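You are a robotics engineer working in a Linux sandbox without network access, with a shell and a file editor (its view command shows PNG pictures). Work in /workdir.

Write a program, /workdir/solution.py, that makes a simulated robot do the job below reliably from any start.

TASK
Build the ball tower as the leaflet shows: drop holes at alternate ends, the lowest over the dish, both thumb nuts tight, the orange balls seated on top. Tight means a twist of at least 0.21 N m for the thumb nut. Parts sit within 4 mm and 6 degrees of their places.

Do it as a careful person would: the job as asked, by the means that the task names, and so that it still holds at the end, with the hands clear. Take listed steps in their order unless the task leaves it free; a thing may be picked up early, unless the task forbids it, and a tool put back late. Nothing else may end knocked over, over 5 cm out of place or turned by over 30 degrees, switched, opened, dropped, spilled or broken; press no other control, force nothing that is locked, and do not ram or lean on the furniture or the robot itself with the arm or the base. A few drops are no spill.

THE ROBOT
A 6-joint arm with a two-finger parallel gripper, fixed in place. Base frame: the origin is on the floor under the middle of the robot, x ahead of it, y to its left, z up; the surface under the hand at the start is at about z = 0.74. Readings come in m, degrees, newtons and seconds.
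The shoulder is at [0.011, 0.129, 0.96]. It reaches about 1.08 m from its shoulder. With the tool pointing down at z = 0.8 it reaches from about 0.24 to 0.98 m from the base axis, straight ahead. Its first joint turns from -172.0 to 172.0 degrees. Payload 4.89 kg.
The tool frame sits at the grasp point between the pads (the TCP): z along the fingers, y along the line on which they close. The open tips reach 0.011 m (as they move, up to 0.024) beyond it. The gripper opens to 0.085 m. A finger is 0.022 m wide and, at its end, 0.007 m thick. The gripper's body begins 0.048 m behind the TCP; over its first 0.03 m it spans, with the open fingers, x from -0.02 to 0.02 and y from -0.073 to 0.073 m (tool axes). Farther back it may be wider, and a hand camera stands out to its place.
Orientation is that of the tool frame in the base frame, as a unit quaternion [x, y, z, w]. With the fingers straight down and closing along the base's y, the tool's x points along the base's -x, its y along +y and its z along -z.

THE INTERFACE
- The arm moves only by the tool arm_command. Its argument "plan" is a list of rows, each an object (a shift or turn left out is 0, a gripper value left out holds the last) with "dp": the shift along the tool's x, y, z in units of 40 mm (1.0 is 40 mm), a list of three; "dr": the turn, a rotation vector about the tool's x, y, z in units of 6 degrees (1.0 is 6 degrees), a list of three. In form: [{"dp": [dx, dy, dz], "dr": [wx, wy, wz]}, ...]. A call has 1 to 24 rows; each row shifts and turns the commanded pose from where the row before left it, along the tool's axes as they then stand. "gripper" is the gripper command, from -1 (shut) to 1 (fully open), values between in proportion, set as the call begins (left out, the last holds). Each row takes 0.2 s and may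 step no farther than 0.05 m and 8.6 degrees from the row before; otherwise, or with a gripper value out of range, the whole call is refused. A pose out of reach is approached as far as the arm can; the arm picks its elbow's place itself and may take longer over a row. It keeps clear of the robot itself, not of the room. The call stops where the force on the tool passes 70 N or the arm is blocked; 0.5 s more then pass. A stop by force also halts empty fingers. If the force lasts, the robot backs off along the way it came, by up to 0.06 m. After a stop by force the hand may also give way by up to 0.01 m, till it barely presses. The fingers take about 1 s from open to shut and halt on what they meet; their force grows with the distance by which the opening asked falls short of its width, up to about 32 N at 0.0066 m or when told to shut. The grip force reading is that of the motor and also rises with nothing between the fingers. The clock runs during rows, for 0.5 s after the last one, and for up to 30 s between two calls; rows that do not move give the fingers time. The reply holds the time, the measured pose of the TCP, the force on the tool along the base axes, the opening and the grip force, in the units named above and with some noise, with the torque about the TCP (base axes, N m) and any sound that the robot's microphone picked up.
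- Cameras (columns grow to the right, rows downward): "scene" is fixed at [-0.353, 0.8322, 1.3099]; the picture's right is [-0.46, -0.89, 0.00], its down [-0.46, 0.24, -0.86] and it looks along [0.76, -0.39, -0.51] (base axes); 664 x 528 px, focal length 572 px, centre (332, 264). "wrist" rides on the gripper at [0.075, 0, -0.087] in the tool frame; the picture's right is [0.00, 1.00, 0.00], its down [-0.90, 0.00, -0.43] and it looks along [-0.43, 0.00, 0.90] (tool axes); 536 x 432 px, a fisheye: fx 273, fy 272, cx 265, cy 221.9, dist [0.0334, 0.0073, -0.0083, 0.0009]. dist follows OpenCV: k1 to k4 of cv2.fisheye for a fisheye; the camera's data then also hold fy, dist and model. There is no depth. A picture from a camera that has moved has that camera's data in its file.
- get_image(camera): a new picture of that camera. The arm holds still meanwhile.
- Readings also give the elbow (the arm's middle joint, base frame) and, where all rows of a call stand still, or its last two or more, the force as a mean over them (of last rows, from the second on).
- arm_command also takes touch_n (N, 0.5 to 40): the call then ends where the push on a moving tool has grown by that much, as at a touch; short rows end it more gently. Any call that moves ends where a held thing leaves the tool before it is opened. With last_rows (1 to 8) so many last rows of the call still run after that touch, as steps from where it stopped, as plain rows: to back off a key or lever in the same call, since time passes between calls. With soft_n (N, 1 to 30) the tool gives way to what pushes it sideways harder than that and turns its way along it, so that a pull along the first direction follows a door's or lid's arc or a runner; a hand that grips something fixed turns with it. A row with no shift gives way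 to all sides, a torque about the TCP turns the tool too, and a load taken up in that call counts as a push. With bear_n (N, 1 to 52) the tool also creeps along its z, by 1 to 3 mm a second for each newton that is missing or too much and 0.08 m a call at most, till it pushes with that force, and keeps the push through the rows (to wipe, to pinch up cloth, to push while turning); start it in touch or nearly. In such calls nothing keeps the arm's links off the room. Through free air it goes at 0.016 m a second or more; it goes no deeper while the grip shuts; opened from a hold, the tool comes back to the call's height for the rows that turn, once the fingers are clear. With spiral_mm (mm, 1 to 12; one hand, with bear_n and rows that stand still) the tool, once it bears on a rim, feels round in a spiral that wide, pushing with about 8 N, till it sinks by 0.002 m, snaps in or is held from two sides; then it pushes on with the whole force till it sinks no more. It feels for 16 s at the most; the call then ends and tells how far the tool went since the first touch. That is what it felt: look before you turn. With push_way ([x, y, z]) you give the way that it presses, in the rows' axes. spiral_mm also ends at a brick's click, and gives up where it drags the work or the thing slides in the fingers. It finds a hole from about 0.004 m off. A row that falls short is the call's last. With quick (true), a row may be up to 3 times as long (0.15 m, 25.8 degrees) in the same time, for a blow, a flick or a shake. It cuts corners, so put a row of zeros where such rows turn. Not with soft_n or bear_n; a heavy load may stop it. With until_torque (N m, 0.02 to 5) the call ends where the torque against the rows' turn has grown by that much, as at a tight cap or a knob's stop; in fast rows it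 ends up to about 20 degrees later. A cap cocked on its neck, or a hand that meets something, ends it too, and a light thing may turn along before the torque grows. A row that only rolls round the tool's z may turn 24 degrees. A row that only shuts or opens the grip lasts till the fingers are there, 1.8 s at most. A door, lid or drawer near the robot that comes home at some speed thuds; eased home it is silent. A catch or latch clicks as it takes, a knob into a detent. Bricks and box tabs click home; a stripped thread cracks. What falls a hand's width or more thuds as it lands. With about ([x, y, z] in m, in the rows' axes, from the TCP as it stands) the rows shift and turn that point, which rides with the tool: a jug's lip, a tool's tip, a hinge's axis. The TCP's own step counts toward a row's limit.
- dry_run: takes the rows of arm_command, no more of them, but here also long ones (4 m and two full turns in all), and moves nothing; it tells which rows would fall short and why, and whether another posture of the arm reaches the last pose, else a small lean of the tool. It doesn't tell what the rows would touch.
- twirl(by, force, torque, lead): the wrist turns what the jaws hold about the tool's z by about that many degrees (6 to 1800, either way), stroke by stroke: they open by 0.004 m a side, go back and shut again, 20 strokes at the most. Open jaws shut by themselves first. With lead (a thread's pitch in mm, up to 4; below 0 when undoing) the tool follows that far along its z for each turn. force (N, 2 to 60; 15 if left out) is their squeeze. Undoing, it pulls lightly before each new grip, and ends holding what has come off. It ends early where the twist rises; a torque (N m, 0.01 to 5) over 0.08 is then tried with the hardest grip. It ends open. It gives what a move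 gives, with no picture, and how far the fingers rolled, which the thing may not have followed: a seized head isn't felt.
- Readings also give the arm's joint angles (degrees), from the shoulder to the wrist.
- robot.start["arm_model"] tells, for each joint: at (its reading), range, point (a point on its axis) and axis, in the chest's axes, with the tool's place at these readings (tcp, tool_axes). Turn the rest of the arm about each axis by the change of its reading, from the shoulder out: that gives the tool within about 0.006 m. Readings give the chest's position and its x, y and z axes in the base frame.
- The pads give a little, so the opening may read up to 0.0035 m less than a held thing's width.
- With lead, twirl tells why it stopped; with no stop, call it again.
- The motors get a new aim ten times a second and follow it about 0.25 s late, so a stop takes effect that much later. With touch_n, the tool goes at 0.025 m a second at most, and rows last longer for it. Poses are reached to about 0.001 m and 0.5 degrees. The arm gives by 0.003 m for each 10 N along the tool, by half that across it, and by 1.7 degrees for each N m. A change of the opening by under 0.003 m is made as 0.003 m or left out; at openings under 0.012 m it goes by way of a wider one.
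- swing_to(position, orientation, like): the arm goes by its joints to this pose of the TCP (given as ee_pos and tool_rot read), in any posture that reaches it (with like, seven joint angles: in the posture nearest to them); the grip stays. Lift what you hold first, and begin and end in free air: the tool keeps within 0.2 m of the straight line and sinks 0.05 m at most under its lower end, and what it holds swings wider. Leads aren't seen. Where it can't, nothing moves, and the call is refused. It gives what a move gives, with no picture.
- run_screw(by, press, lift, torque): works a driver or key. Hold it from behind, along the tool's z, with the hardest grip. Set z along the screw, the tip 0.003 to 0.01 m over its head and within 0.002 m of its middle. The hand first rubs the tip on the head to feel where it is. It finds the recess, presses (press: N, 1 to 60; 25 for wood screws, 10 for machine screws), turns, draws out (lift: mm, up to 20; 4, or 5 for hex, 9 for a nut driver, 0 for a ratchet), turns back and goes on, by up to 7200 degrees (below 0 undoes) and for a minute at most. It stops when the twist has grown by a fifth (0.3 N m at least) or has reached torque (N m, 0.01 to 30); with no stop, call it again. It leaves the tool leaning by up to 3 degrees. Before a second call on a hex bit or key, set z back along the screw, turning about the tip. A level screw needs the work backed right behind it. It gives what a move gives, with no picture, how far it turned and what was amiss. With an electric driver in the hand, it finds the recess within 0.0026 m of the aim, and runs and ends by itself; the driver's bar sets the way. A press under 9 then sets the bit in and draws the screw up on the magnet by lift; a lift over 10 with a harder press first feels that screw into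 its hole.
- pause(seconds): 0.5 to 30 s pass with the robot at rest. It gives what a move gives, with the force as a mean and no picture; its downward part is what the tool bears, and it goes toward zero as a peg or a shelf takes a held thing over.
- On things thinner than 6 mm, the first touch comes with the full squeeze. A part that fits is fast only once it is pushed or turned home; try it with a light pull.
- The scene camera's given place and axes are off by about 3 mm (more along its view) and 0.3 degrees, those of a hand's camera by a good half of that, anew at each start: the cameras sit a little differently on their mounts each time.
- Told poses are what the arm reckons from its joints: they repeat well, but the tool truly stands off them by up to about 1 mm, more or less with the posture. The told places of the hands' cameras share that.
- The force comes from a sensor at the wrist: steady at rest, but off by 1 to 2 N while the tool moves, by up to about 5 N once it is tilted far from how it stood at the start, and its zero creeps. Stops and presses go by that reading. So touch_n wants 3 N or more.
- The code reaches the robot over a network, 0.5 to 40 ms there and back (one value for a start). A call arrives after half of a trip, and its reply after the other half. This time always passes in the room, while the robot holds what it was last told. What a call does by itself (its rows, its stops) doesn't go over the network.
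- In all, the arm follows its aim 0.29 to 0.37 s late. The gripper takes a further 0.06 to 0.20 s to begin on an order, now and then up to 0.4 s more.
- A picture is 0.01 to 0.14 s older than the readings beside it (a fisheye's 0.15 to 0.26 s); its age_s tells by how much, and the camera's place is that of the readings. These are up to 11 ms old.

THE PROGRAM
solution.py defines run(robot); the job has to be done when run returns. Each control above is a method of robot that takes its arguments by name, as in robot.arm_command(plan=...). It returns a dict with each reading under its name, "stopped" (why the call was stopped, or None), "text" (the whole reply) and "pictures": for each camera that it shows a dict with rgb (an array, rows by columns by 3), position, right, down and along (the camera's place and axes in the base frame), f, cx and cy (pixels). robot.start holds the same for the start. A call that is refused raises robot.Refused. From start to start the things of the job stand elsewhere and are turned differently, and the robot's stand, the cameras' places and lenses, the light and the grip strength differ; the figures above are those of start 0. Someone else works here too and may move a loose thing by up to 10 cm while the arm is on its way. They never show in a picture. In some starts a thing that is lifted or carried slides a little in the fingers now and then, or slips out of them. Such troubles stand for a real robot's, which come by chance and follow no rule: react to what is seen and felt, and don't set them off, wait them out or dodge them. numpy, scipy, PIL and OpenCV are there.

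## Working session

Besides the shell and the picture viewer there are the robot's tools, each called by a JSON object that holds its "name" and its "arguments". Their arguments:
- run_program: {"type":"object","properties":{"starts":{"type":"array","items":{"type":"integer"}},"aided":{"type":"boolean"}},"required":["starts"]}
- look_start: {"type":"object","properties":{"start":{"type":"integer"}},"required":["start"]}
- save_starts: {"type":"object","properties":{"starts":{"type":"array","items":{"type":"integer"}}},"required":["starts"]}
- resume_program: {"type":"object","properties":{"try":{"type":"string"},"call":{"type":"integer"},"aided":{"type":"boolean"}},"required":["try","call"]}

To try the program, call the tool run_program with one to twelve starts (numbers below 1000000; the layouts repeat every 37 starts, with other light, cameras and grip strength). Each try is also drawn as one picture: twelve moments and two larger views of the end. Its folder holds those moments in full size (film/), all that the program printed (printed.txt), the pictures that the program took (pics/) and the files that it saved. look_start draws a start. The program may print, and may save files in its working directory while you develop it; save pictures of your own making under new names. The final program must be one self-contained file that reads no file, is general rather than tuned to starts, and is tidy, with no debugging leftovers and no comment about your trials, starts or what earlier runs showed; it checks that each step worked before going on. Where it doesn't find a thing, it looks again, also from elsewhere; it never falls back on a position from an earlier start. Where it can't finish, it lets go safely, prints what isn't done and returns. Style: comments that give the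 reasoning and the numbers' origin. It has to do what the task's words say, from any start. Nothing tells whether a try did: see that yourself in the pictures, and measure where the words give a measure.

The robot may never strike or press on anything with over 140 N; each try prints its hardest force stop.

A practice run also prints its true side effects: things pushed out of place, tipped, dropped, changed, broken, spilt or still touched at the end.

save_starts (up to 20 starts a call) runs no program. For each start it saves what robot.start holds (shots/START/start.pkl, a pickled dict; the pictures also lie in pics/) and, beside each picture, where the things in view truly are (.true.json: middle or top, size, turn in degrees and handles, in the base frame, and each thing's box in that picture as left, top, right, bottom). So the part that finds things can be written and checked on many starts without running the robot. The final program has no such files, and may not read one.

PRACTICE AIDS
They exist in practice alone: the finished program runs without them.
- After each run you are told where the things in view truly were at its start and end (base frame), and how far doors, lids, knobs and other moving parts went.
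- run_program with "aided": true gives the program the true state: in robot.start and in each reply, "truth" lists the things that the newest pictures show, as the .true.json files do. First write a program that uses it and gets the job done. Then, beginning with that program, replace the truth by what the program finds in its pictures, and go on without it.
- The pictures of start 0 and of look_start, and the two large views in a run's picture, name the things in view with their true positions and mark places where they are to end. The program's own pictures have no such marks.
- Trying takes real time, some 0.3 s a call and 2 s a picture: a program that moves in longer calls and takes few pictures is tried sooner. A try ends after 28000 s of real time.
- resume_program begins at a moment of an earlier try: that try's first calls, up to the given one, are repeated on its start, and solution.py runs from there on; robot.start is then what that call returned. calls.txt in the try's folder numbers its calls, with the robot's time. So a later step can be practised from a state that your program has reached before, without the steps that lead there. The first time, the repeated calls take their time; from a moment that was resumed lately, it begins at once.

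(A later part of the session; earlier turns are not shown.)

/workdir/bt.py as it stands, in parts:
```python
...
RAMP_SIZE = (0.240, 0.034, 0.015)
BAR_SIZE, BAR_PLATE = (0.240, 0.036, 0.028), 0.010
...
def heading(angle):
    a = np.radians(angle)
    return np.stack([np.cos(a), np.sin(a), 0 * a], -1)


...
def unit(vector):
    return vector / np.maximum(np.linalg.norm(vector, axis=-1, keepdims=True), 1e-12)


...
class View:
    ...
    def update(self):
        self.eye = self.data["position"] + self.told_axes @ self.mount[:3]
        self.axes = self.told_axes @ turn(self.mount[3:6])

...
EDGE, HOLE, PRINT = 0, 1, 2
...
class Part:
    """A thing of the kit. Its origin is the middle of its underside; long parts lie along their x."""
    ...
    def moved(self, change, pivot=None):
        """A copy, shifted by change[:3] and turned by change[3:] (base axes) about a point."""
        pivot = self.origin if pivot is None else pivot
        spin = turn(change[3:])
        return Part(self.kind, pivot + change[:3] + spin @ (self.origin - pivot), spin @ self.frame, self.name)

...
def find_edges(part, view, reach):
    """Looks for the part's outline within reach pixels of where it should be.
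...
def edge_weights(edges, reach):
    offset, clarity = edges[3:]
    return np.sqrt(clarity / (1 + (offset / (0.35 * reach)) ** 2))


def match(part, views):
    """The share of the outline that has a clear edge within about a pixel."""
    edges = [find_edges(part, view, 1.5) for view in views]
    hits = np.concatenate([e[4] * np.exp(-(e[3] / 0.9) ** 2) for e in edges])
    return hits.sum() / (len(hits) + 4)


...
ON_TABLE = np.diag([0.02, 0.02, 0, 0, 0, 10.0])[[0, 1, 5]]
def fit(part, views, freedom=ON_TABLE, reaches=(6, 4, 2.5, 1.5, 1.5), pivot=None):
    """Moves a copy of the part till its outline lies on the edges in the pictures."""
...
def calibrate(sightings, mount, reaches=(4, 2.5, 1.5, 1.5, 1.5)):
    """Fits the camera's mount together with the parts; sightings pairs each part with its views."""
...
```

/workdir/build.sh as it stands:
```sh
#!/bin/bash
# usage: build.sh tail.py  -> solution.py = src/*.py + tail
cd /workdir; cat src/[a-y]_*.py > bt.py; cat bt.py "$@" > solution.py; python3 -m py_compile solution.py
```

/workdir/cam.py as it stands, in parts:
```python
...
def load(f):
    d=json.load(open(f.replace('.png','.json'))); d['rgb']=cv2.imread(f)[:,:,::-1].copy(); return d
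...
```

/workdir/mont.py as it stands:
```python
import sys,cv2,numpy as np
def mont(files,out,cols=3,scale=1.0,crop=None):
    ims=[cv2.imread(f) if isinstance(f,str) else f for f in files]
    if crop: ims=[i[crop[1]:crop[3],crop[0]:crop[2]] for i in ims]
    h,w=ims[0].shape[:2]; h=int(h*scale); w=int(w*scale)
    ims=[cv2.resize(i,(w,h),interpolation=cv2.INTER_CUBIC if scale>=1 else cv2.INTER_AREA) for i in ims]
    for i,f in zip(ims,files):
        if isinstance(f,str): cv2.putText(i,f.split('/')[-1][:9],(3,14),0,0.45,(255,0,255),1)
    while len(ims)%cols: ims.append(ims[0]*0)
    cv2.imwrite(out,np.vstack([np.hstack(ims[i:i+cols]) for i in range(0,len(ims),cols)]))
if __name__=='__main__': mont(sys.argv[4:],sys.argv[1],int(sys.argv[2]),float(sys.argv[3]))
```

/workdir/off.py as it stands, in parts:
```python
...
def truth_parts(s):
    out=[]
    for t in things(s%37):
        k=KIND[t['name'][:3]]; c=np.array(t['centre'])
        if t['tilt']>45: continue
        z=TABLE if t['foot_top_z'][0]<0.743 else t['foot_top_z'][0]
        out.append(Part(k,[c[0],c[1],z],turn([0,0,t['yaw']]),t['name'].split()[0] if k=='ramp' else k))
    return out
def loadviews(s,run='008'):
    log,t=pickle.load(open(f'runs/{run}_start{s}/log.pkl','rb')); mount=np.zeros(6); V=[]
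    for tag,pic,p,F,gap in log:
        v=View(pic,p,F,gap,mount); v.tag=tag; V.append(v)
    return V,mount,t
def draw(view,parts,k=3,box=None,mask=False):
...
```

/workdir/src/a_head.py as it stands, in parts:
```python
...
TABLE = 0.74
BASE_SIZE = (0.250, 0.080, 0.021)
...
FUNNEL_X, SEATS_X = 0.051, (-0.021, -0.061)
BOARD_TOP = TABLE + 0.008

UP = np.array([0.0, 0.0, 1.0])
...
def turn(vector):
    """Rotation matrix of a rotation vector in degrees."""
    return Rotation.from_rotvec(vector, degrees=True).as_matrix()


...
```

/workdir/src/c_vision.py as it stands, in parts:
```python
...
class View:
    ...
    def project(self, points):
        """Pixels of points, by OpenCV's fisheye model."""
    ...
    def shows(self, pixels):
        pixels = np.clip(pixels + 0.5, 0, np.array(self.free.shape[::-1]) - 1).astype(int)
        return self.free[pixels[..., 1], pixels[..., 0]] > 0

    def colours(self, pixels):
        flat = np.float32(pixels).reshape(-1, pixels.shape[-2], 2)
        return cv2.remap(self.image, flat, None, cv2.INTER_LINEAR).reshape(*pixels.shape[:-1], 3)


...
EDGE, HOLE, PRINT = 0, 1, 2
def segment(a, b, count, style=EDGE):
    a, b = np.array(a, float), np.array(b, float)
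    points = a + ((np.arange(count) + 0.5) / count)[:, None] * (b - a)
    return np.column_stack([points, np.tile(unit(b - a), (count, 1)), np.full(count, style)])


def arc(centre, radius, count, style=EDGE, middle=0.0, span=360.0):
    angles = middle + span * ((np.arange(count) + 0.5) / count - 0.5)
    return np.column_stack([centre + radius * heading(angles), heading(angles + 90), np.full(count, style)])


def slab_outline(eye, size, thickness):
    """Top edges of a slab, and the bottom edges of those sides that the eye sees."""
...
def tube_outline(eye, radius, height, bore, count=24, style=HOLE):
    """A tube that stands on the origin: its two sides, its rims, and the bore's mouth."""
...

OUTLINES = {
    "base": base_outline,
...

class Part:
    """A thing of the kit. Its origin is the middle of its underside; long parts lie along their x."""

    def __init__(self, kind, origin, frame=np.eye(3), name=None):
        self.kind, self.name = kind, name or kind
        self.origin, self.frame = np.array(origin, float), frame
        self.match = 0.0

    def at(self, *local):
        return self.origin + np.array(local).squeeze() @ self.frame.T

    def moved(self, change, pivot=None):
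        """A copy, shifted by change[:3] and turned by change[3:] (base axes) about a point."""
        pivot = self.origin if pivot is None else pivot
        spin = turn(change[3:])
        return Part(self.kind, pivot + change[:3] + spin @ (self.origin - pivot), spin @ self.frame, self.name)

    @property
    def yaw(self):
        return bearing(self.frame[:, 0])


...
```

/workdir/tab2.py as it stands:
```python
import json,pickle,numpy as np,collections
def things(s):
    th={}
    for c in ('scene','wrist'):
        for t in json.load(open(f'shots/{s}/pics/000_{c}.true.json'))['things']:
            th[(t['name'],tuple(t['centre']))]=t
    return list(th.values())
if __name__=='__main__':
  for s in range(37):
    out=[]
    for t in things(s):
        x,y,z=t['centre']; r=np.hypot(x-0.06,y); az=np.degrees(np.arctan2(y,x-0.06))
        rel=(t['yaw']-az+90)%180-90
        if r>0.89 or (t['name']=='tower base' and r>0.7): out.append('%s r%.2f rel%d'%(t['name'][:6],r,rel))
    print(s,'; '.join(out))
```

View /workdir/v/m.png

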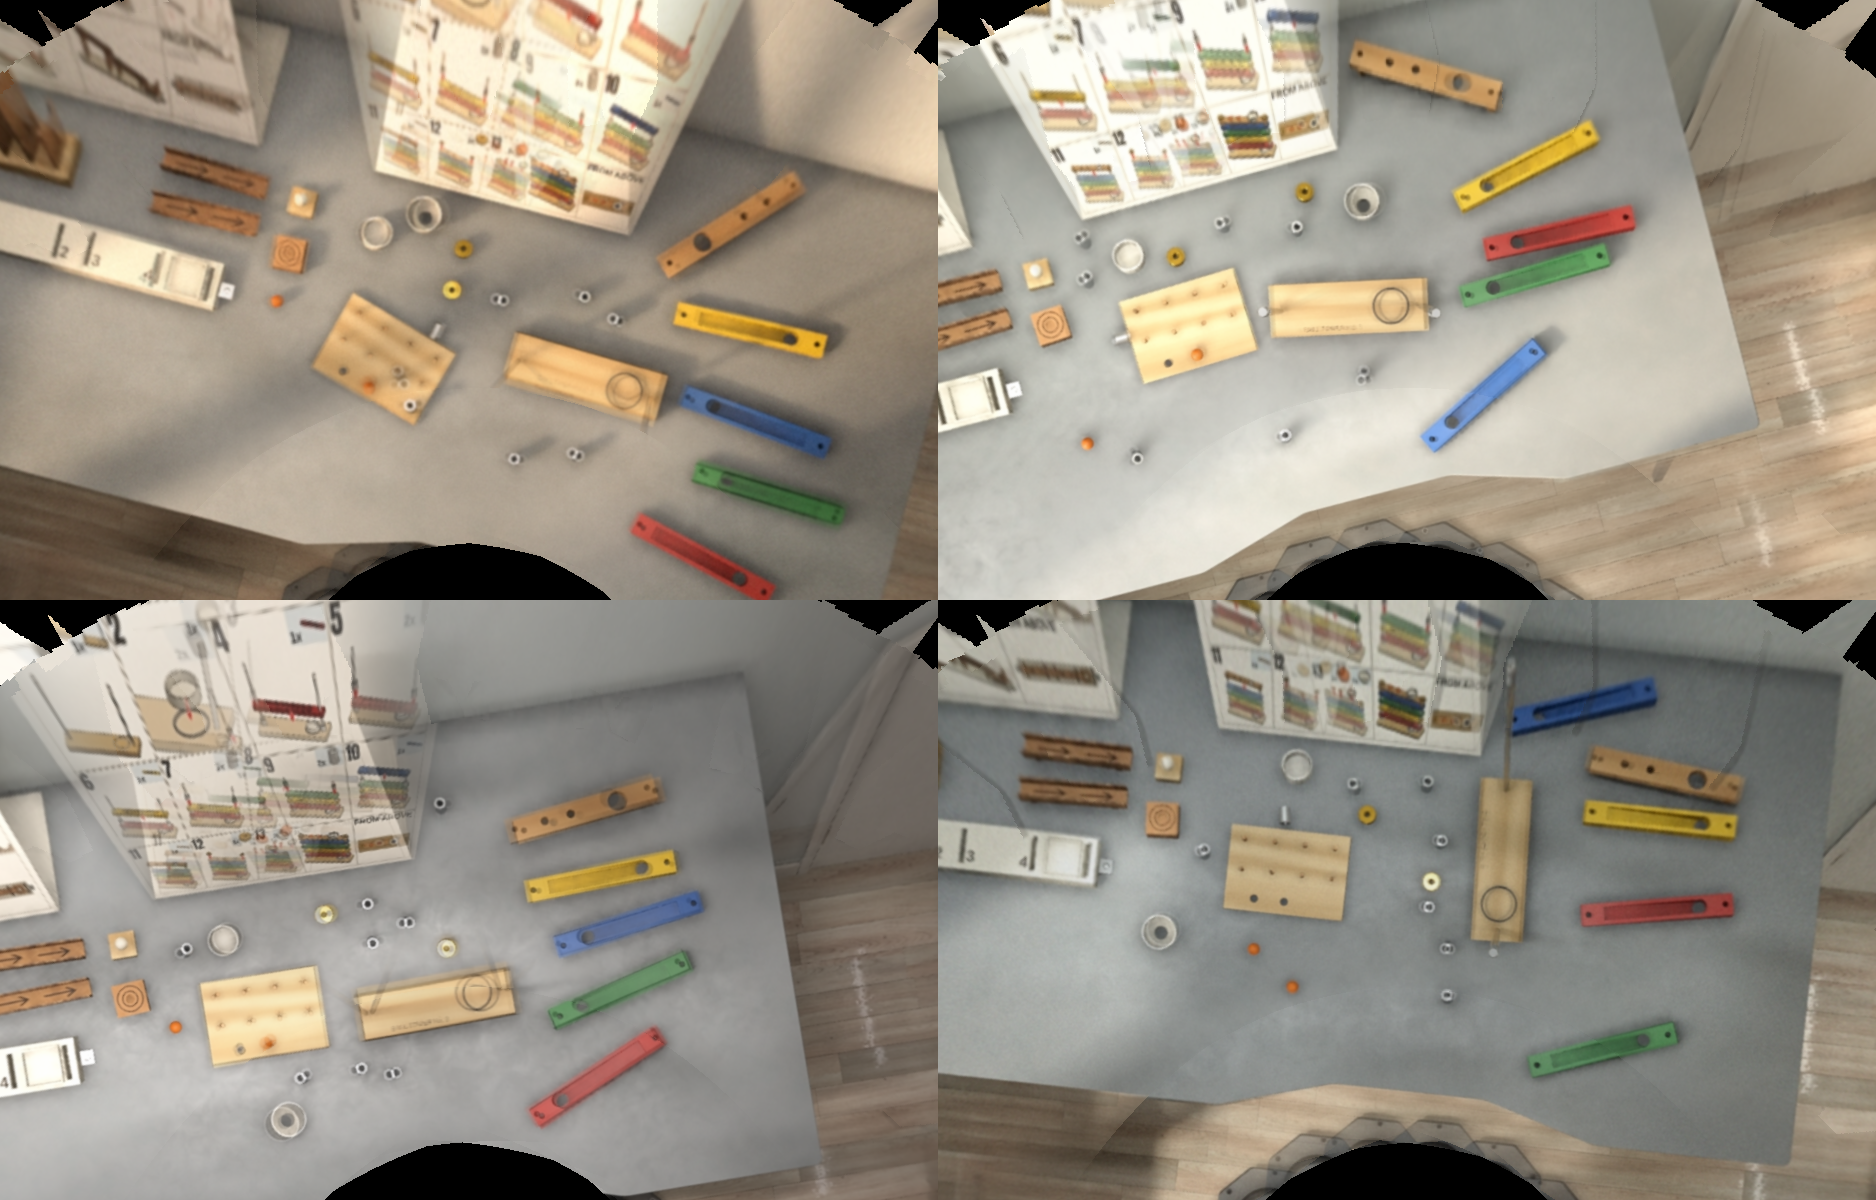

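```bash
cd /workdir; python3 - <<'E'
from tab2 import things
import collections
C=collections.defaultdict(list)
for s in range(37):
    n=collections.Counter()
    for t in things(s):
        C[(t['name'],round(t['centre'][2],3),t['tilt'])].append(s); n[t['name']]+=1
for k in sorted(C): print(k,len(C[k]),C[k] if len(C[k])<16 else '')
print(things(0)[0])
E
```

```text
('blue tower ramp', 0.747, 0) 37 
('catch dish', 0.748, 0) 37 
('green tower ramp', 0.747, 0) 37 
('metal spacer', 0.748, 90) 9 [0, 5, 7, 8, 9, 11, 16, 26, 28]
('metal spacer', 0.752, 0) 257 
('metal spacer', 0.76, 0) 30 
('orange ball', 0.749, 0) 32 
('orange ball', 0.755, 0) 5 [3, 12, 18, 23, 25]
('red tower ramp', 0.747, 0) 37 
('top bar', 0.754, 0) 37 
('tower base', 0.851, 0) 37 
('yellow tower ramp', 0.747, 0) 37 
{'name': 'tower base', 'centre': [0.527, 0.424, 0.851], 'size': [0.25, 0.08, 0.223], 'yaw': -46.0, 'tilt': 0, 'foot_top_z': [0.74, 0.963], 'box': [267, 100, 519, 349]}
```

```bash
cd /workdir; python3 - <<'E'
import re
s=open('src/a_head.py').read()
s=s.replace('''BOARD_TOP = TABLE + 0.008
''','''BOARD_SIZE = (0.186, 0.130, 0.008)
LEAFLET_SIZE, LEAFLET_SLOPE = (0.420, 0.297), 55.0
# Round parts: radius and height.
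ROUND = {"spacer": (0.009, 0.024), "nut": (0.015, 0.010), "dish": (0.024, 0.016),
         "funnel": (0.027, 0.024), "ball": (0.0095, 0.019)}
''')
open('src/a_head.py','w').write(s)
s=open('src/c_vision.py').read()
a=s.index('OUTLINES = {'); b=s.index('class Part:')
s=s[:a]+'''def leaflet_outline(eye):
    """The leaflet's edges; its foot lies along x and it leans back toward y."""
    right = np.array([LEAFLET_SIZE[0] / 2, 0, 0])
    up = LEAFLET_SIZE[1] * turn([LEAFLET_SLOPE, 0, 0])[:, 1]
    corners = np.array([-right, right, right + up, -right + up])
    return np.vstack([segment(a, b, 25) for a, b in zip(corners, np.roll(corners, -1, 0))])


OUTLINES = {
    "base": base_outline,
    "ramp": ramp_outline,
    "bar": bar_outline,
    "board": lambda eye: slab_outline(eye, np.array(BOARD_SIZE), BOARD_SIZE[2]),
    "leaflet": leaflet_outline,
    "spacer": lambda eye: tube_outline(eye, *ROUND["spacer"], 0.0047),
    "nut": lambda eye: tube_outline(eye, *ROUND["nut"], 0.0045),
    "dish": lambda eye: tube_outline(eye, *ROUND["dish"], 0.021, 36, EDGE),
    "funnel": lambda eye: np.vstack([arc(0.024 * UP, 0.027, 36), arc(0.024 * UP, 0.024, 24)]),
    "ball": ball_outline,
}


'''+s[b:]
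open('src/c_vision.py','w').write(s)
E
cat > src/d_find.py <<'E'


# --------------------------------------------------------------------------------------
# Finding things in a set of pictures
# --------------------------------------------------------------------------------------

class TopView:
    """Pictures blended into a map of a level plane: its colours, and its edges' directions."""

    def __init__(self, views, height, cell=0.0015):
        self.height, self.cell = height, cell
        spans = [min(0.36, 1.5 * (view.eye[2] - height)) for view in views]
        self.corner = np.min([view.eye[:2] - span for view, span in zip(views, spans)], 0)
        size = self.index(np.max([view.eye[:2] + span for view, span in zip(views, spans)], 0)) + 2
        self.colour, self.edges = np.zeros((*size, 3), np.float32), np.zeros(size, np.complex64)
        self.weight = np.full(size, 1e-9, np.float32)
        for view, span in zip(views, spans):
            window = tuple(slice(a, b) for a, b in zip(self.index(view.eye[:2] - span), self.index(view.eye[:2] + span)))
            points = self.place(np.moveaxis(np.mgrid[window], 0, -1))
            pixels = view.project(points)
            colour = view.colours(pixels)
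            # Steep sights count most: they show the least of the things' sides.
            slant = np.sum((points - view.eye)[..., :2] ** 2, -1) / (view.eye[2] - height) ** 2
            weight = cv2.blur(cv2.erode(np.float32(view.shows(pixels)), np.ones((13, 13))), (9, 9)) * np.exp(-slant / 0.15)
            level = np.log(cv2.GaussianBlur(colour, (0, 0), 0.7) + 20)
            # Squaring the gradient makes an edge the same whichever side is the brighter.
            square = np.mean((np.gradient(level, axis=0) + 1j * np.gradient(level, axis=1)) ** 2, 2)
            steep = np.sqrt(np.abs(square)) + 1e-9
            self.edges[window] += weight * square / steep ** 2 * np.clip((steep - 0.012) / 0.035, 0, 1)
            self.colour[window] += weight[..., None] * colour
            self.weight[window] += weight
        self.edges /= self.weight
        self.colour /= self.weight[..., None]

    def index(self, points):
        return np.int32((points[..., :2] - self.corner) / self.cell + 0.5)

    def place(self, index):
        return np.insert(self.corner + index * self.cell, 2, self.height, axis=-1)

    def search(self, pieces, yaws=(0,), count=12):
        """The best places (point, yaw, score) for a shape whose pieces all have to lie on edges."""
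        reach = max(np.hypot(rows[:, 0], rows[:, 1]).max() for rows in pieces)
        shrink = 1 + int(reach > 0.05)
        field = cv2.GaussianBlur(np.dstack([self.edges.real, self.edges.imag]), (0, 0), shrink - 0.5)[::shrink, ::shrink]
        cell = self.cell * shrink
        half = int(reach / cell) + 2
        best, best_yaw = np.zeros(field.shape[:2], np.float32), np.zeros(field.shape[:2])
        for yaw in yaws:
            score = 1.0
            for rows in pieces:
                points, along = rows[:, :3] @ turn([0, 0, yaw]).T, rows[:, 3:6] @ turn([0, 0, yaw]).T
                kernel = np.zeros((2 * half + 1,) * 2, complex)
                np.add.at(kernel, tuple(np.int32(points[:, :2] / cell + half + 0.5).T), -(along[:, 0] + 1j * along[:, 1]) ** 2)
                lying = cv2.filter2D(field[..., 0], -1, kernel.real) + cv2.filter2D(field[..., 1], -1, kernel.imag)
                score = score * np.maximum(lying / len(rows), 0.02) ** (1 / len(pieces))
            best_yaw[score > best] = yaw
            best = np.maximum(best, score)
        peaks = np.argwhere((best == ndimage.maximum_filter(best, 9)) & (best > 0.08))
        peaks = peaks[np.argsort(-best[tuple(peaks.T)])[:count]]
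        return [(self.place(peak * shrink), best_yaw[tuple(peak)], best[tuple(peak)]) for peak in peaks]


def box_pieces(size):
    x, y = size[0] / 2, size[1] / 2
    count = int(size[0] / 0.003) + 6
    return [segment([-x, y, 0], [x, y, 0], count), segment([-x, -y, 0], [x, -y, 0], count),
            np.vstack([segment([end, -y, 0], [end, y, 0], 20) for end in (-x, x)])]


def ring_pieces(radius):
    return [arc(0 * UP, radius, 16, EDGE, middle, 120) for middle in (0, 120, 240)]
E
./build.sh; cat > /tmp/d1.py <<'E'
import sys,time; sys.path.insert(0,'/workdir')
from off import *
ims=[]
for s in map(int,sys.argv[1:]):
    V,mount,_=loadviews(s); V=[v for v in V if v.tag=='s']
    t=time.time(); lo=TopView(V,.753); hi=TopView(V,.765); print('top',time.time()-t)
    im=np.uint8(hi.colour)[:,:,::-1].copy()
    e=np.uint8(np.abs(hi.edges)*255)
    for name,tv,pieces,yaws,n,col in [('long',lo,box_pieces((.24,.035)),np.arange(0,180,2.5),8,(0,0,255)),('base',hi,box_pieces(BASE_SIZE),np.arange(0,180,2.5),2,(255,0,0)),
        ('board',lo,box_pieces(BOARD_SIZE),np.arange(0,180,2.5),2,(255,0,255)),('spacer',hi,ring_pieces(.0047)+ring_pieces(.009),(0,),14,(0,255,0)),
        ('nut',lo,ring_pieces(.015),(0,),4,(0,255,255)),('dish',lo,ring_pieces(.024),(0,),3,(255,255,0)),('funnel',hi,ring_pieces(.027),(0,),3,(255,128,0)),('ball',lo,ring_pieces(.0095),(0,),6,(0,128,255))]:
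        t=time.time(); R=tv.search(pieces,yaws,n); print(s,name,'%.2f'%(time.time()-t),np.array([r[2] for r in R]))
        for i,(p,yaw,sc) in enumerate(R):
            for rows in pieces:
                for q in hi.index(p+rows[:,:3]@turn([0,0,yaw]).T): cv2.circle(im,(int(q[1]),int(q[0])),0,col,-1)
            q=hi.index(p); cv2.putText(im,str(i),(int(q[1])+8,int(q[0])-8),0,.4,col,1)
    cv2.imwrite('v/m.png',np.hstack([im,np.dstack([e]*3)]))
E
python3 /tmp/d1.py 13
```

```text
top 1.044546365737915
13 long 4.92 [0.8  0.77 0.69 0.68 0.52 0.42 0.4  0.4 ]
13 base 5.58 [0.69 0.42]
13 board 4.99 [0.54 0.41]
13 spacer 0.34 [0.83 0.82 0.81 0.8  0.78 0.76 0.75 0.74 0.73 0.71 0.65 0.64 0.62 0.6 ]
13 nut 0.18 [0.87 0.86 0.74 0.74]
13 dish 0.23 [0.83 0.77 0.75]
13 funnel 0.22 [0.91 0.82 0.64]
13 ball 0.18 [0.95 0.91 0.88 0.86 0.78 0.77]
```

View /workdir/v/m.png

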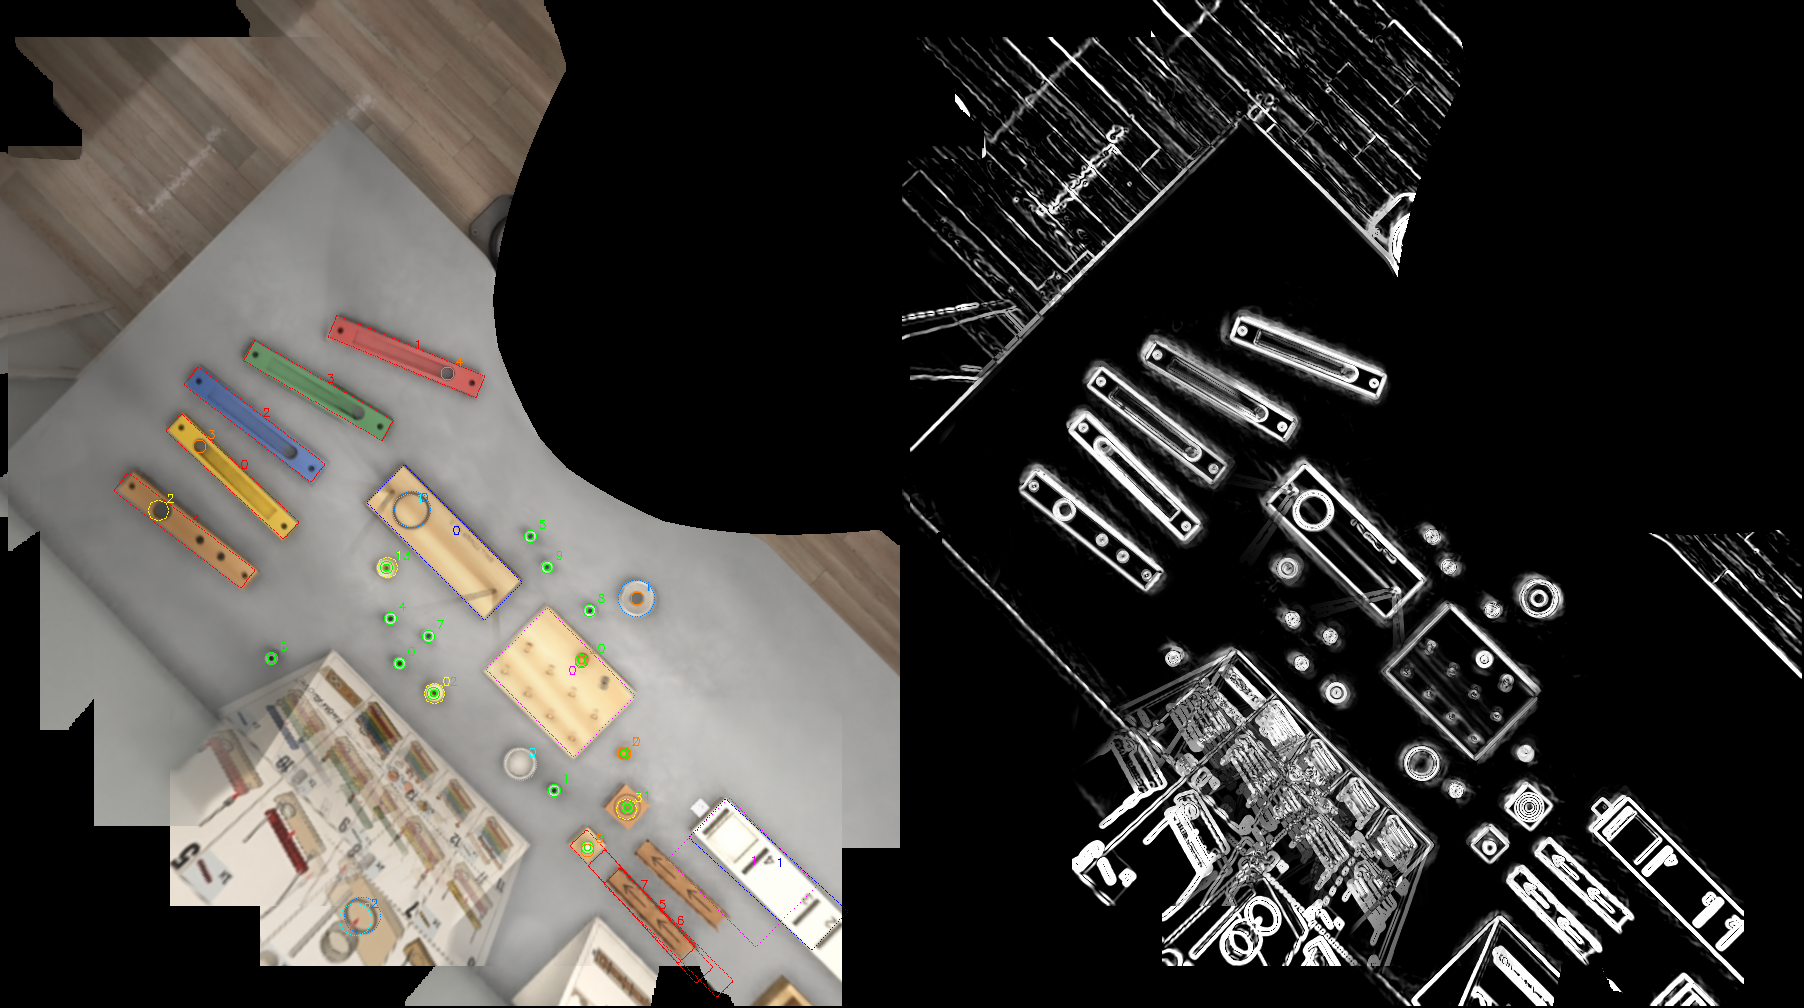

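```bash
cd /workdir; python3 - <<'E'
s=open('src/d_find.py').read()
a=s.index('    def search(')
s=s[:a]+'''    def search(self, pieces, yaws, count):
        """The best places (point, yaw, score) for a shape whose pieces all have to lie on edges."""
        reach = max(np.hypot(rows[:, 0], rows[:, 1]).max() for rows in pieces)
        shrink = 3 if reach > 0.05 else 1
        field = ndimage.gaussian_filter(self.edges, 0.6 * shrink)[::shrink, ::shrink]
        (height, width), cell = field.shape, self.cell * shrink
        margin = int(reach / cell) + 2
        real, imaginary = np.pad(field.real, margin), np.pad(field.imag, margin)
        best, best_yaw = np.zeros(field.shape, np.float32), np.zeros(field.shape)
        for yaw in yaws:
            score, spin = 1.0, turn([0, 0, yaw]).T
            for rows in pieces:
                total = np.zeros(field.shape, np.float32)
                for (i, j, _), (x, y, _) in zip(np.int32(rows[:, :3] @ spin / cell + margin + 0.5), rows[:, 3:6] @ spin):
                    window = np.s_[i:i + height, j:j + width]
                    total += cv2.addWeighted(real[window], y * y - x * x, imaginary[window], -2 * x * y, 0)
                score = score * np.maximum(total / len(rows), 0.02)
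            best_yaw[score > best] = yaw
            best = np.maximum(best, score)
        best **= 1 / len(pieces)
        peaks = np.argwhere((best == ndimage.maximum_filter(best, 9)) & (best > 0.1))
        peaks = peaks[np.argsort(-best[tuple(peaks.T)])[:count]]
        return [(self.place(peak * shrink), best_yaw[tuple(peak)], best[tuple(peak)]) for peak in peaks]

    def table_colour(self):
        """Most of what is plain and right under the camera is table."""
        return np.median(self.colour[(self.weight > 0.3 * self.weight.max()) & (np.abs(self.edges) < 0.05)], 0)


def box_pieces(size):
    x, y = size[0] / 2, size[1] / 2
    return [segment([-x, y, 0], [x, y, 0], 14), segment([-x, -y, 0], [x, -y, 0], 14),
            np.vstack([segment([end, -y, 0], [end, y, 0], 4) for end in (-x, x)])]


def ring_pieces(radius):
    return [arc(0 * UP, radius, 8, EDGE, middle, 120) for middle in (0, 120, 240)]


def steepest(views, point, count=3):
    """The views that show a point, from the most nearly above."""
    showing = [view for view in views if view.shows(view.project(point))]
    return sorted(showing, key=lambda view: -unit(view.eye - point)[2])[:count]


def tint(part, places, views, white):
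    """Hue (degrees), saturation and brightness, against the table's, of places on a part."""
    colours = [view.colours(pixels[None])[0][view.shows(pixels)] for view in views for pixels in [view.project(part.at(places))]]
    colour = np.median(np.vstack(colours), 0) / white
    return cv2.cvtColor(np.float32(colour)[None, None], cv2.COLOR_RGB2HSV)[0, 0]
'''
open('src/d_find.py','w').write(s)
E
./build.sh; cat > /tmp/d1.py <<'E'
import sys,time; sys.path.insert(0,'/workdir')
from off import *
for s in map(int,sys.argv[1:]):
    V,mount,_=loadviews(s); V=[v for v in V if v.tag=='s']
    t=time.time(); lo=TopView(V,.753); hi=TopView(V,.765); white=lo.table_colour(); print('top',time.time()-t,white)
    T=truth_parts(s)
    foot=[segment([-.21,0,0],[.21,0,0],24)]
    for name,tv,pieces,yaws,n in [('ramp',lo,box_pieces((.24,.035)),np.arange(0,180,3),7),('base',hi,box_pieces(BASE_SIZE),np.arange(0,180,3),2),
        ('board',lo,box_pieces(BOARD_SIZE),np.arange(0,180,3),2),('spacer',hi,ring_pieces(.0047)+ring_pieces(.009),(0,),16),
        ('nut',lo,ring_pieces(.015),(0,),4),('dish',lo,ring_pieces(.024),(0,),3),('funnel',hi,ring_pieces(.027),(0,),3),('ball',lo,ring_pieces(.0095),(0,),6)]:
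        t=time.time(); R=tv.search(pieces,yaws,n); print(s,name,'%.2f'%(time.time()-t))
        for i,(p,yaw,sc) in enumerate(R):
            p=np.array([p[0],p[1],TABLE]); W=steepest(V,p)
            if not W: continue
            opts=[(k,a) for k in (('ramp','bar') if name=='ramp' else (name,)) for a in ((0,180) if name in('ramp','base') else (0,))]
            F=[fit(Part(k,p,turn([0,0,yaw+a])),W,reaches=(4,2.5,1.5,1.5)) for k,a in opts]; f=max(F,key=lambda f:f.match)
            near=min(T,key=lambda t:np.linalg.norm((t.origin-f.origin)[:2])); d=np.linalg.norm((near.origin-f.origin)[:2])
            r,h=ROUND.get(name,(0,0.015))
            tt=tint(f,arc(h*UP,{'spacer':.007,'nut':.01,'dish':.0225,'funnel':.0255,'ball':.003}.get(name,.003),12)[:,:3]+([.092,0,0] if name=='ramp' else 0*UP),W,white)
            tc=tint(f,arc(h*UP,.001,4)[:,:3],W,white)
            print('  %.2f'%sc,f.kind,np.array([f.match for f in F]),near.name if d<.005 else '-',tt,tc[2].round(2))
E
python3 /tmp/d1.py 13
```

```text
top 1.1370904445648193 [161.17 159.18 155.5 ]
13 ramp 0.13
  0.77 ramp [0.53 0.57 0.23 0.21] - [45.03  0.75  1.24] 1.09
  0.76 ramp [0.6  0.55 0.2  0.2 ] - [2.33 0.45 1.39] 1.16
  0.68 ramp [0.47 0.44 0.17 0.19] - [123.76   0.26   1.09] 0.88
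  0.57 ramp [0.49 0.45 0.16 0.19] - [219.03   0.47   1.31] 1.07
  0.51 bar [0.31 0.32 0.38 0.53] - [30.46  0.5   1.07] 1.1
  0.40 ramp [0.32 0.32 0.18 0.13] - [25.42  0.47  0.79] 0.93
  0.40 ramp [0.32 0.28 0.15 0.12] - [7.16 0.03 1.08] 1.12
13 base 0.13
  0.64 base [0.46 0.63] - [34.53  0.39  1.47] 1.47
  0.40 base [0.36 0.34] - [165.79   0.05   0.73] 0.73
13 board 0.12
  0.52 board [0.58] - [38.    0.32  1.55] 1.55
  0.43 board [0.34] - [36.25  0.2   1.36] 1.36
13 spacer 0.05
  0.79 spacer [0.49] - [233.08   0.02   1.32] 0.28
  0.78 spacer [0.4] ball [23.9   0.65  1.3 ] 1.53
  0.77 spacer [0.51] spacer [225.49   0.03   1.32] 0.33
  0.74 spacer [0.63] - [233.74   0.03   1.41] 0.3
  0.73 spacer [0.32] - [41.19  0.12  1.45] 1.57
  0.72 spacer [0.53] spacer [236.27   0.     0.93] 0.24
  0.70 spacer [0.5] - [226.63   0.03   1.33] 0.46
  0.69 spacer [0.48] spacer [232.15   0.03   1.38] 0.42
  0.68 spacer [0.58] - [227.51   0.03   1.5 ] 0.47
  0.67 spacer [0.48] spacer [226.56   0.03   1.36] 0.44
  0.66 spacer [0.37] - [26.74  0.73  1.41] 1.58
  0.60 spacer [0.25] - [54.32  0.21  1.49] 0.57
  0.58 spacer [0.28] - [51.23  0.52  1.48] 0.76
  0.57 spacer [0.54] - [28.02  0.46  1.28] 1.16
  0.52 spacer [0.21] - [31.18  0.46  1.  ] 0.3
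  0.51 spacer [0.2] - [30.61  0.46  0.89] 0.3
13 nut 0.05
  0.87 nut [0.42] - [54.47  0.23  1.5 ] 0.81
  0.86 nut [0.49] - [50.04  0.45  1.57] 0.76
  0.75 nut [0.33] - [7.35 0.04 0.48] 0.53
  0.73 nut [0.49] - [27.7   0.45  1.25] 1.25
13 dish 0.05
  0.84 dish [0.61] dish [25.17  0.03  1.24] 1.4
  0.77 dish [0.41] - [25.21  0.2   1.06] 1.01
  0.76 dish [0.36] - [33.79  0.32  1.13] 1.47
13 funnel 0.05
  0.89 funnel [0.59] - [34.51  0.34  0.73] 1.46
  0.78 funnel [0.61] - [25.76  0.03  1.13] 0.7
  0.63 funnel [0.38] - [36.28  0.22  1.21] 1.39
13 ball 0.05
  0.95 ball [0.68] ball [25.18  0.68  1.52] 1.56
  0.89 ball [0.49] - [302.79   0.     0.7 ] 0.7
  0.86 ball [0.48] - [26.01  0.69  1.55] 1.58
  0.86 ball [0.51] - [34.5   0.24  0.64] 0.65
  0.77 ball [0.65] - [290.8    0.01   0.62] 0.61
  0.76 ball [0.38] - [38.56  0.09  1.54] 1.56
```

```bash
cd /workdir; cat > /tmp/cal.py <<'E'
import sys,time; sys.path.insert(0,'/workdir')
from off import *
out={}
for s in (0,5,8,9,12,13,16,30):
    V,mount,_=loadviews(s); T=[p for p in truth_parts(s) if p.kind in('base','ramp','bar')]
    S=[]
    for p in T:
        W=steepest([v for v in V if v.tag in 's'],p.origin,4)+steepest([v for v in V if v.tag in 'b'],p.origin,4)
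        S.append((fit(p,W[:2]),W))
    P=calibrate(S,mount,(6,4,2.5,1.5,1.5,1.5))
    print(s,mount[:3]*1000,mount[3:],np.array([match(p,W) for p,(_,W) in zip(P,S)]))
    out[s]=mount.copy()
pickle.dump(out,open('/tmp/mounts.pkl','wb'))
E
python3 /tmp/cal.py
cat >> off.py <<'E'
def calviews(s,tags='sb'):
    V,mount,_=loadviews(s); mount[:]=pickle.load(open('/tmp/mounts.pkl','rb'))[s]
    for v in V: v.update()
    return [v for v in V if v.tag in tags]
def fitdims(make,x0,items,scale,reaches=(4,2.5,2,1.5,1.5,1.5,1.5)):
    """make(x)-> outline fn; items: (part, views); parts refit on the table"""
    x=np.array(x0,float); parts=[Part('tmp',p.origin,p.frame) for p,_ in items]; n=len(x)
    for reach in reaches:
        N=np.eye(n+3*len(parts))*.3; R=np.zeros(len(N)); ms=[]
        for i,(p,(_,W)) in enumerate(zip(parts,items)):
            idx=np.r_[:n,n+3*i:n+3*i+3]
            for v in W:
                def px(xx,pp):
                    return v.project(pp.at(make(xx)((v.eye-p.origin)@p.frame)[:,:3]))
                OUTLINES['tmp']=make(x); rows=make(x)((v.eye-p.origin)@p.frame)
                e=find_edges(p,v,reach)
                if not len(e[0]): continue
                sel=[np.argmin(np.linalg.norm(rows[:,:3]-q,axis=1)) for q in e[0]]
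                p0=px(x,p); cols=[px(x+1e-3*scale*d,p) for d in np.eye(n)]+[px(x,p.moved(1e-3*w)) for w in ON_TABLE]
                if any(c.shape!=p0.shape for c in cols): continue
                w=edge_weights(e,reach); J=np.column_stack([np.sum((c-p0)[sel]*e[1],1)/1e-3 for c in cols])*w[:,None]; r=np.sum((p0[sel]-e[2])*e[1],1)*w
                N[np.ix_(idx,idx)]+=J.T@J; R[idx]+=J.T@r
        d=-np.linalg.solve(N,R); x+=d[:n]*scale; parts=[p.moved(d[n+3*i:n+3*i+3]@ON_TABLE) for i,p in enumerate(parts)]
    OUTLINES['tmp']=make(x)
    return x,parts,np.array([match(p,W) for p,(_,W) in zip(parts,items)])
E
cat > /tmp/d2.py <<'E'
import sys,time; sys.path.insert(0,'/workdir')
from off import *
items={k:[] for k in('nut','funnel','dish','board','leaflet','base','bar','ramp','ball','spacer')}; ims=[]
for s in (0,5,8,9,12,13,16,30):
    V=calviews(s); lo=TopView(V,.753); hi=TopView(V,.765); white=lo.table_colour(); ft=TopView(V,.742)
    def flat(p): return np.array([p[0],p[1],TABLE])
    for p in truth_parts(s):
        if p.origin[2]<.742: W=steepest(V,p.origin,5); items[p.kind].append((fit(p,W),W))
    n=0
    for p,yaw,sc in lo.search(ring_pieces(.015),(0,),6):
        W=steepest(V,flat(p),5); f=Part('nut',flat(p)); t=tint(f,arc(.01*UP,.01,12)[:,:3],W,white)
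        if 42<t[0]<62 and t[1]>.2 and n<2: items['nut'].append((f,W)); n+=1
    for p,yaw,sc in hi.search(ring_pieces(.027),(0,),6):
        W=steepest(V,flat(p),5); f=Part('funnel',flat(p)); t=tint(f,arc(.024*UP,.02,12)[:,:3],W,white)
        if t[1]<.2 and np.linalg.norm(flat(p)-items['dish'][-1][0].origin)>.02: items['funnel'].append((f,W)); break
    p,yaw,sc=lo.search(box_pieces(BOARD_SIZE),np.arange(0,180,3),1)[0]; W=steepest(V,flat(p),5); items['board'].append((fit(Part('board',flat(p),turn([0,0,yaw])),W),W))
    C=[]
    for p,yaw,sc in ft.search([segment([a,0,0],[a+.14,0,0],8) for a in(-.21,-.07,.07)],np.arange(0,180,2),12):
        if heading(yaw+90)@p<0: yaw+=180
        W=steepest(V,flat(p),6)
        if not W: continue
        f=fit(Part('leaflet',flat(p),turn([0,0,yaw])),W,reaches=(16,12,8,6,4,2.5,2)); C.append((f.match,sc,f,W))
    C.sort(key=lambda c:-c[0]); print(s,[(round(float(c[0]),2),round(float(c[1]),2)) for c in C[:5]]); items['leaflet'].append(C[0][2:])
    ims.append(draw(C[0][3][1],[C[0][2]],1))
    items.setdefault('V',[]).append(V)
pickle.dump(items,open('/tmp/items.pkl','wb')); mont(ims,'v/m.png',4,.85)
E
python3 /tmp/d2.py
```

```text
0 [-0.93  0.07  3.26] [-0.06  0.12 -0.15] [0.78 0.83 0.76 0.7  0.78 0.73]
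5 [ 0.42  0.86 -0.9 ] [-0.11  0.03  0.01] [0.77 0.87 0.88 0.86 0.85 0.82]
8 [ 1.1  -0.41  0.24] [ 0.07  0.11 -0.14] [0.81 0.84 0.83 0.82 0.86 0.81]
9 [ 2.47 -0.39 -3.28] [-0.03  0.01 -0.09] [0.76 0.84 0.88 0.87 0.87 0.86]
12 [ 0.66 -0.84 -3.28] [0.09 0.15 0.14] [0.73 0.88 0.88 0.84 0.87 0.85]
13 [0.6  3.13 3.58] [-0.21 -0.01 -0.13] [0.76 0.85 0.89 0.84 0.84 0.85]
16 [ 1.74 -1.46 -5.22] [-0.04  0.1  -0.11] [0.72 0.87 0.87 0.8  0.8  0.83]
30 [-0.95  0.72 -4.29] [ 0.03 -0.01 -0.22] [0.72 0.89 0.83 0.83 0.88 0.83]
0 [(0.58, 0.75), (0.48, 0.77), (0.45, 0.77), (0.41, 0.46), (0.39, 0.71)]
5 [(0.54, 0.63), (0.3, 0.51), (0.29, 0.53), (0.27, 0.42), (0.27, 0.51)]
8 [(0.62, 0.48), (0.61, 0.73), (0.38, 0.68), (0.37, 0.68), (0.35, 0.49)]
9 [(0.63, 0.55), (0.38, 0.56), (0.33, 0.64), (0.32, 0.51), (0.31, 0.48)]
12 [(0.65, 0.51), (0.61, 0.62), (0.38, 0.6), (0.35, 0.6), (0.34, 0.61)]
13 [(0.54, 0.5), (0.49, 0.5), (0.47, 0.51), (0.46, 0.57), (0.45, 0.5)]
16 [(0.65, 0.66), (0.62, 0.45), (0.56, 0.47), (0.39, 0.67), (0.36, 0.66)]
30 [(0.57, 0.61), (0.5, 0.46), (0.34, 0.52), (0.32, 0.47), (0.29, 0.55)]
```

View /workdir/v/m.png

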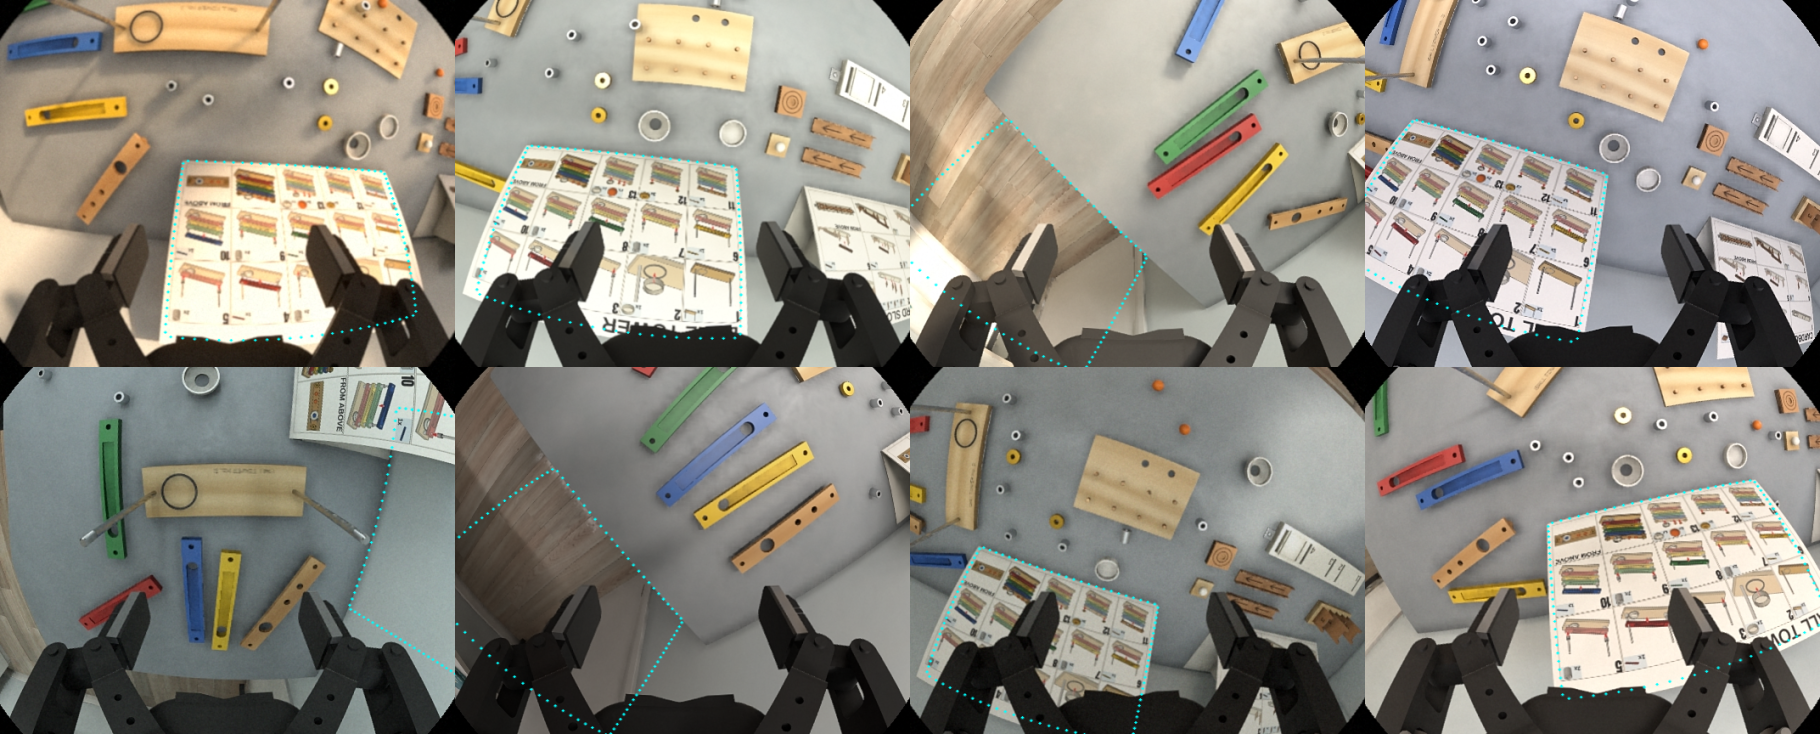

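```bash
cd /workdir; cat > /tmp/d3.py <<'E'
import sys,time; sys.path.insert(0,'/workdir')
from off import *
np.set_printoptions(precision=2)
I=pickle.load(open('/tmp/items.pkl','rb')); ims=[]
def leaf(x):
    def f(eye):
        right=np.array([x[0]/2,0,0]); up=x[1]*turn([x[2]*1000,0,0])[:,1]
        c=np.array([-right,right,right+up,-right+up])+x[3]*UP
        return np.vstack([segment(a,b,25) for a,b in zip(c,np.roll(c,-1,0))])
    return f
it=[(I['leaflet'][i][0],[v for v in I['V'][i] if v.shows(v.project(I['leaflet'][i][0].origin))]) for i in(0,1,3,6,7)]
for L in (.31,.32,.33):
    x,P,m=fitdims(leaf,[.424,L,.055,.002],it,np.array([.01,.01,.003,.003]),(8,6,4,4,3,2,2,1.5,1.5)); print('leaf',x*1000,m)
def show(P,it,k=8,w=260,idx=(0,1,2,3,4,5)):
    for i in idx: ims.append(draw(it[i][1][i%3],[P[i]],k,(P[i].at(0,0,.01),w,w)))
x,P,m=fitdims(lambda x:lambda e:tube_outline(e,*x),[.015,.01,.0045],I['nut'],.002); print('nut',x*1000,m); show(P,I['nut'])
x,P,m=fitdims(lambda x:lambda e:tube_outline(e,*x,36,EDGE),[.024,.016,.021],I['dish'],.002); print('dish',x*1000,m); show(P,I['dish'],5)
x,P,m=fitdims(lambda x:lambda e:np.vstack([arc(x[1]*UP,x[0],36),arc(x[1]*UP,x[2],24),arc(x[4]*UP,x[3],16,HOLE)]),[.027,.024,.024,.0105,.008],I['funnel'],.002); print('funnel',x*1000,m); show(P,I['funnel'],5)
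x,P,m=fitdims(lambda x:lambda e:tube_outline(e,*x),[.009,.024,.0047],I['spacer'],.002); print('spacer',x*1000,m.mean()); show(P,I['spacer'])
x,P,m=fitdims(lambda x:lambda e:slab_outline(e,x,x[2]),BOARD_SIZE,I['board'],.002); print('board',x*1000,m)
x,P,m=fitdims(lambda x:lambda e:np.vstack([slab_outline(e,x[:3],x[2]),arc([x[3],0,x[2]],x[4],40,PRINT)]),[*BASE_SIZE,.07,.0265],I['base'],.002); print('base',x*1000,m)
x,P,m=fitdims(lambda x:lambda e:np.vstack([slab_outline(e,x[:3],x[3])]+[arc([a,0,x[2]],r,20,HOLE) for a,r in((x[4],x[5]),(-x[4],x[5]),(x[6],x[7]),(x[8],x[10]),(x[9],x[10]))]),[*BAR_SIZE,.01,.108,.0045,.051,.014,-.021,-.061,.006],I['bar'],.002); print('bar',x*1000,m)
def rampf(x):
    def f(eye):
        top=x[2]; rows=[slab_outline(eye,x[:3],top)]+[arc([a,0,top],x[4],12,HOLE) for a in(-x[3],x[3])]
        rows+=[segment([x[5],x[6],top],[x[5],-x[6],top],6),arc([x[7],0,top],x[6],12,HOLE,0,170)]+[segment([-.06,y,top],[.07,y,top],14) for y in(-x[6],x[6])]
        return np.vstack(rows)
    return f
x,P,m=fitdims(rampf,[*RAMP_SIZE,.108,.0045,-.081,.0105,.07],I['ramp'],.002); print('ramp',x*1000,m.mean())
mont(ims,'v/m.png',6)
E
python3 /tmp/d3.py
```

```text
leaf [420.53 306.1   60.03   5.74] [0.86 0.95 0.92 0.95 0.94]
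leaf [420.51 319.94  60.05   5.71] [0.86 0.94 0.92 0.95 0.94]
leaf [420.54 329.81  60.03   5.72] [0.86 0.94 0.92 0.95 0.94]
nut [13.36 13.9   4.31] [0.82 0.83 0.72 0.74 0.79 0.81 0.84 0.31 0.8  0.79 0.79 0.84 0.84]
dish [23.44 13.95 21.6 ] [0.54 0.65 0.67 0.71 0.63 0.66 0.62 0.65]
funnel [26.13 25.36 24.22 10.49  8.99] [0.51 0.7  0.63 0.71 0.75 0.71 0.69 0.72]
spacer [ 8.72 23.86  4.31] 0.8594476762101003
board [190.2  134.15   8.42] [0.92 0.92 0.93 0.93 0.9  0.9  0.95 0.93]
base [248.73  79.11  21.98  68.14  26.33] [0.86 0.93 0.9  0.92 0.91 0.91 0.92 0.91]
bar [240.34  36.39  28.54   8.01 107.97   3.97  50.02  14.08 -22.01 -61.98   5.79] [0.85 0.91 0.87 0.94 0.92 0.82 0.93 0.92]
ramp [240.12  34.03  14.93 108.08   4.16 -84.53  10.57  68.18] 0.8927903420300923
```

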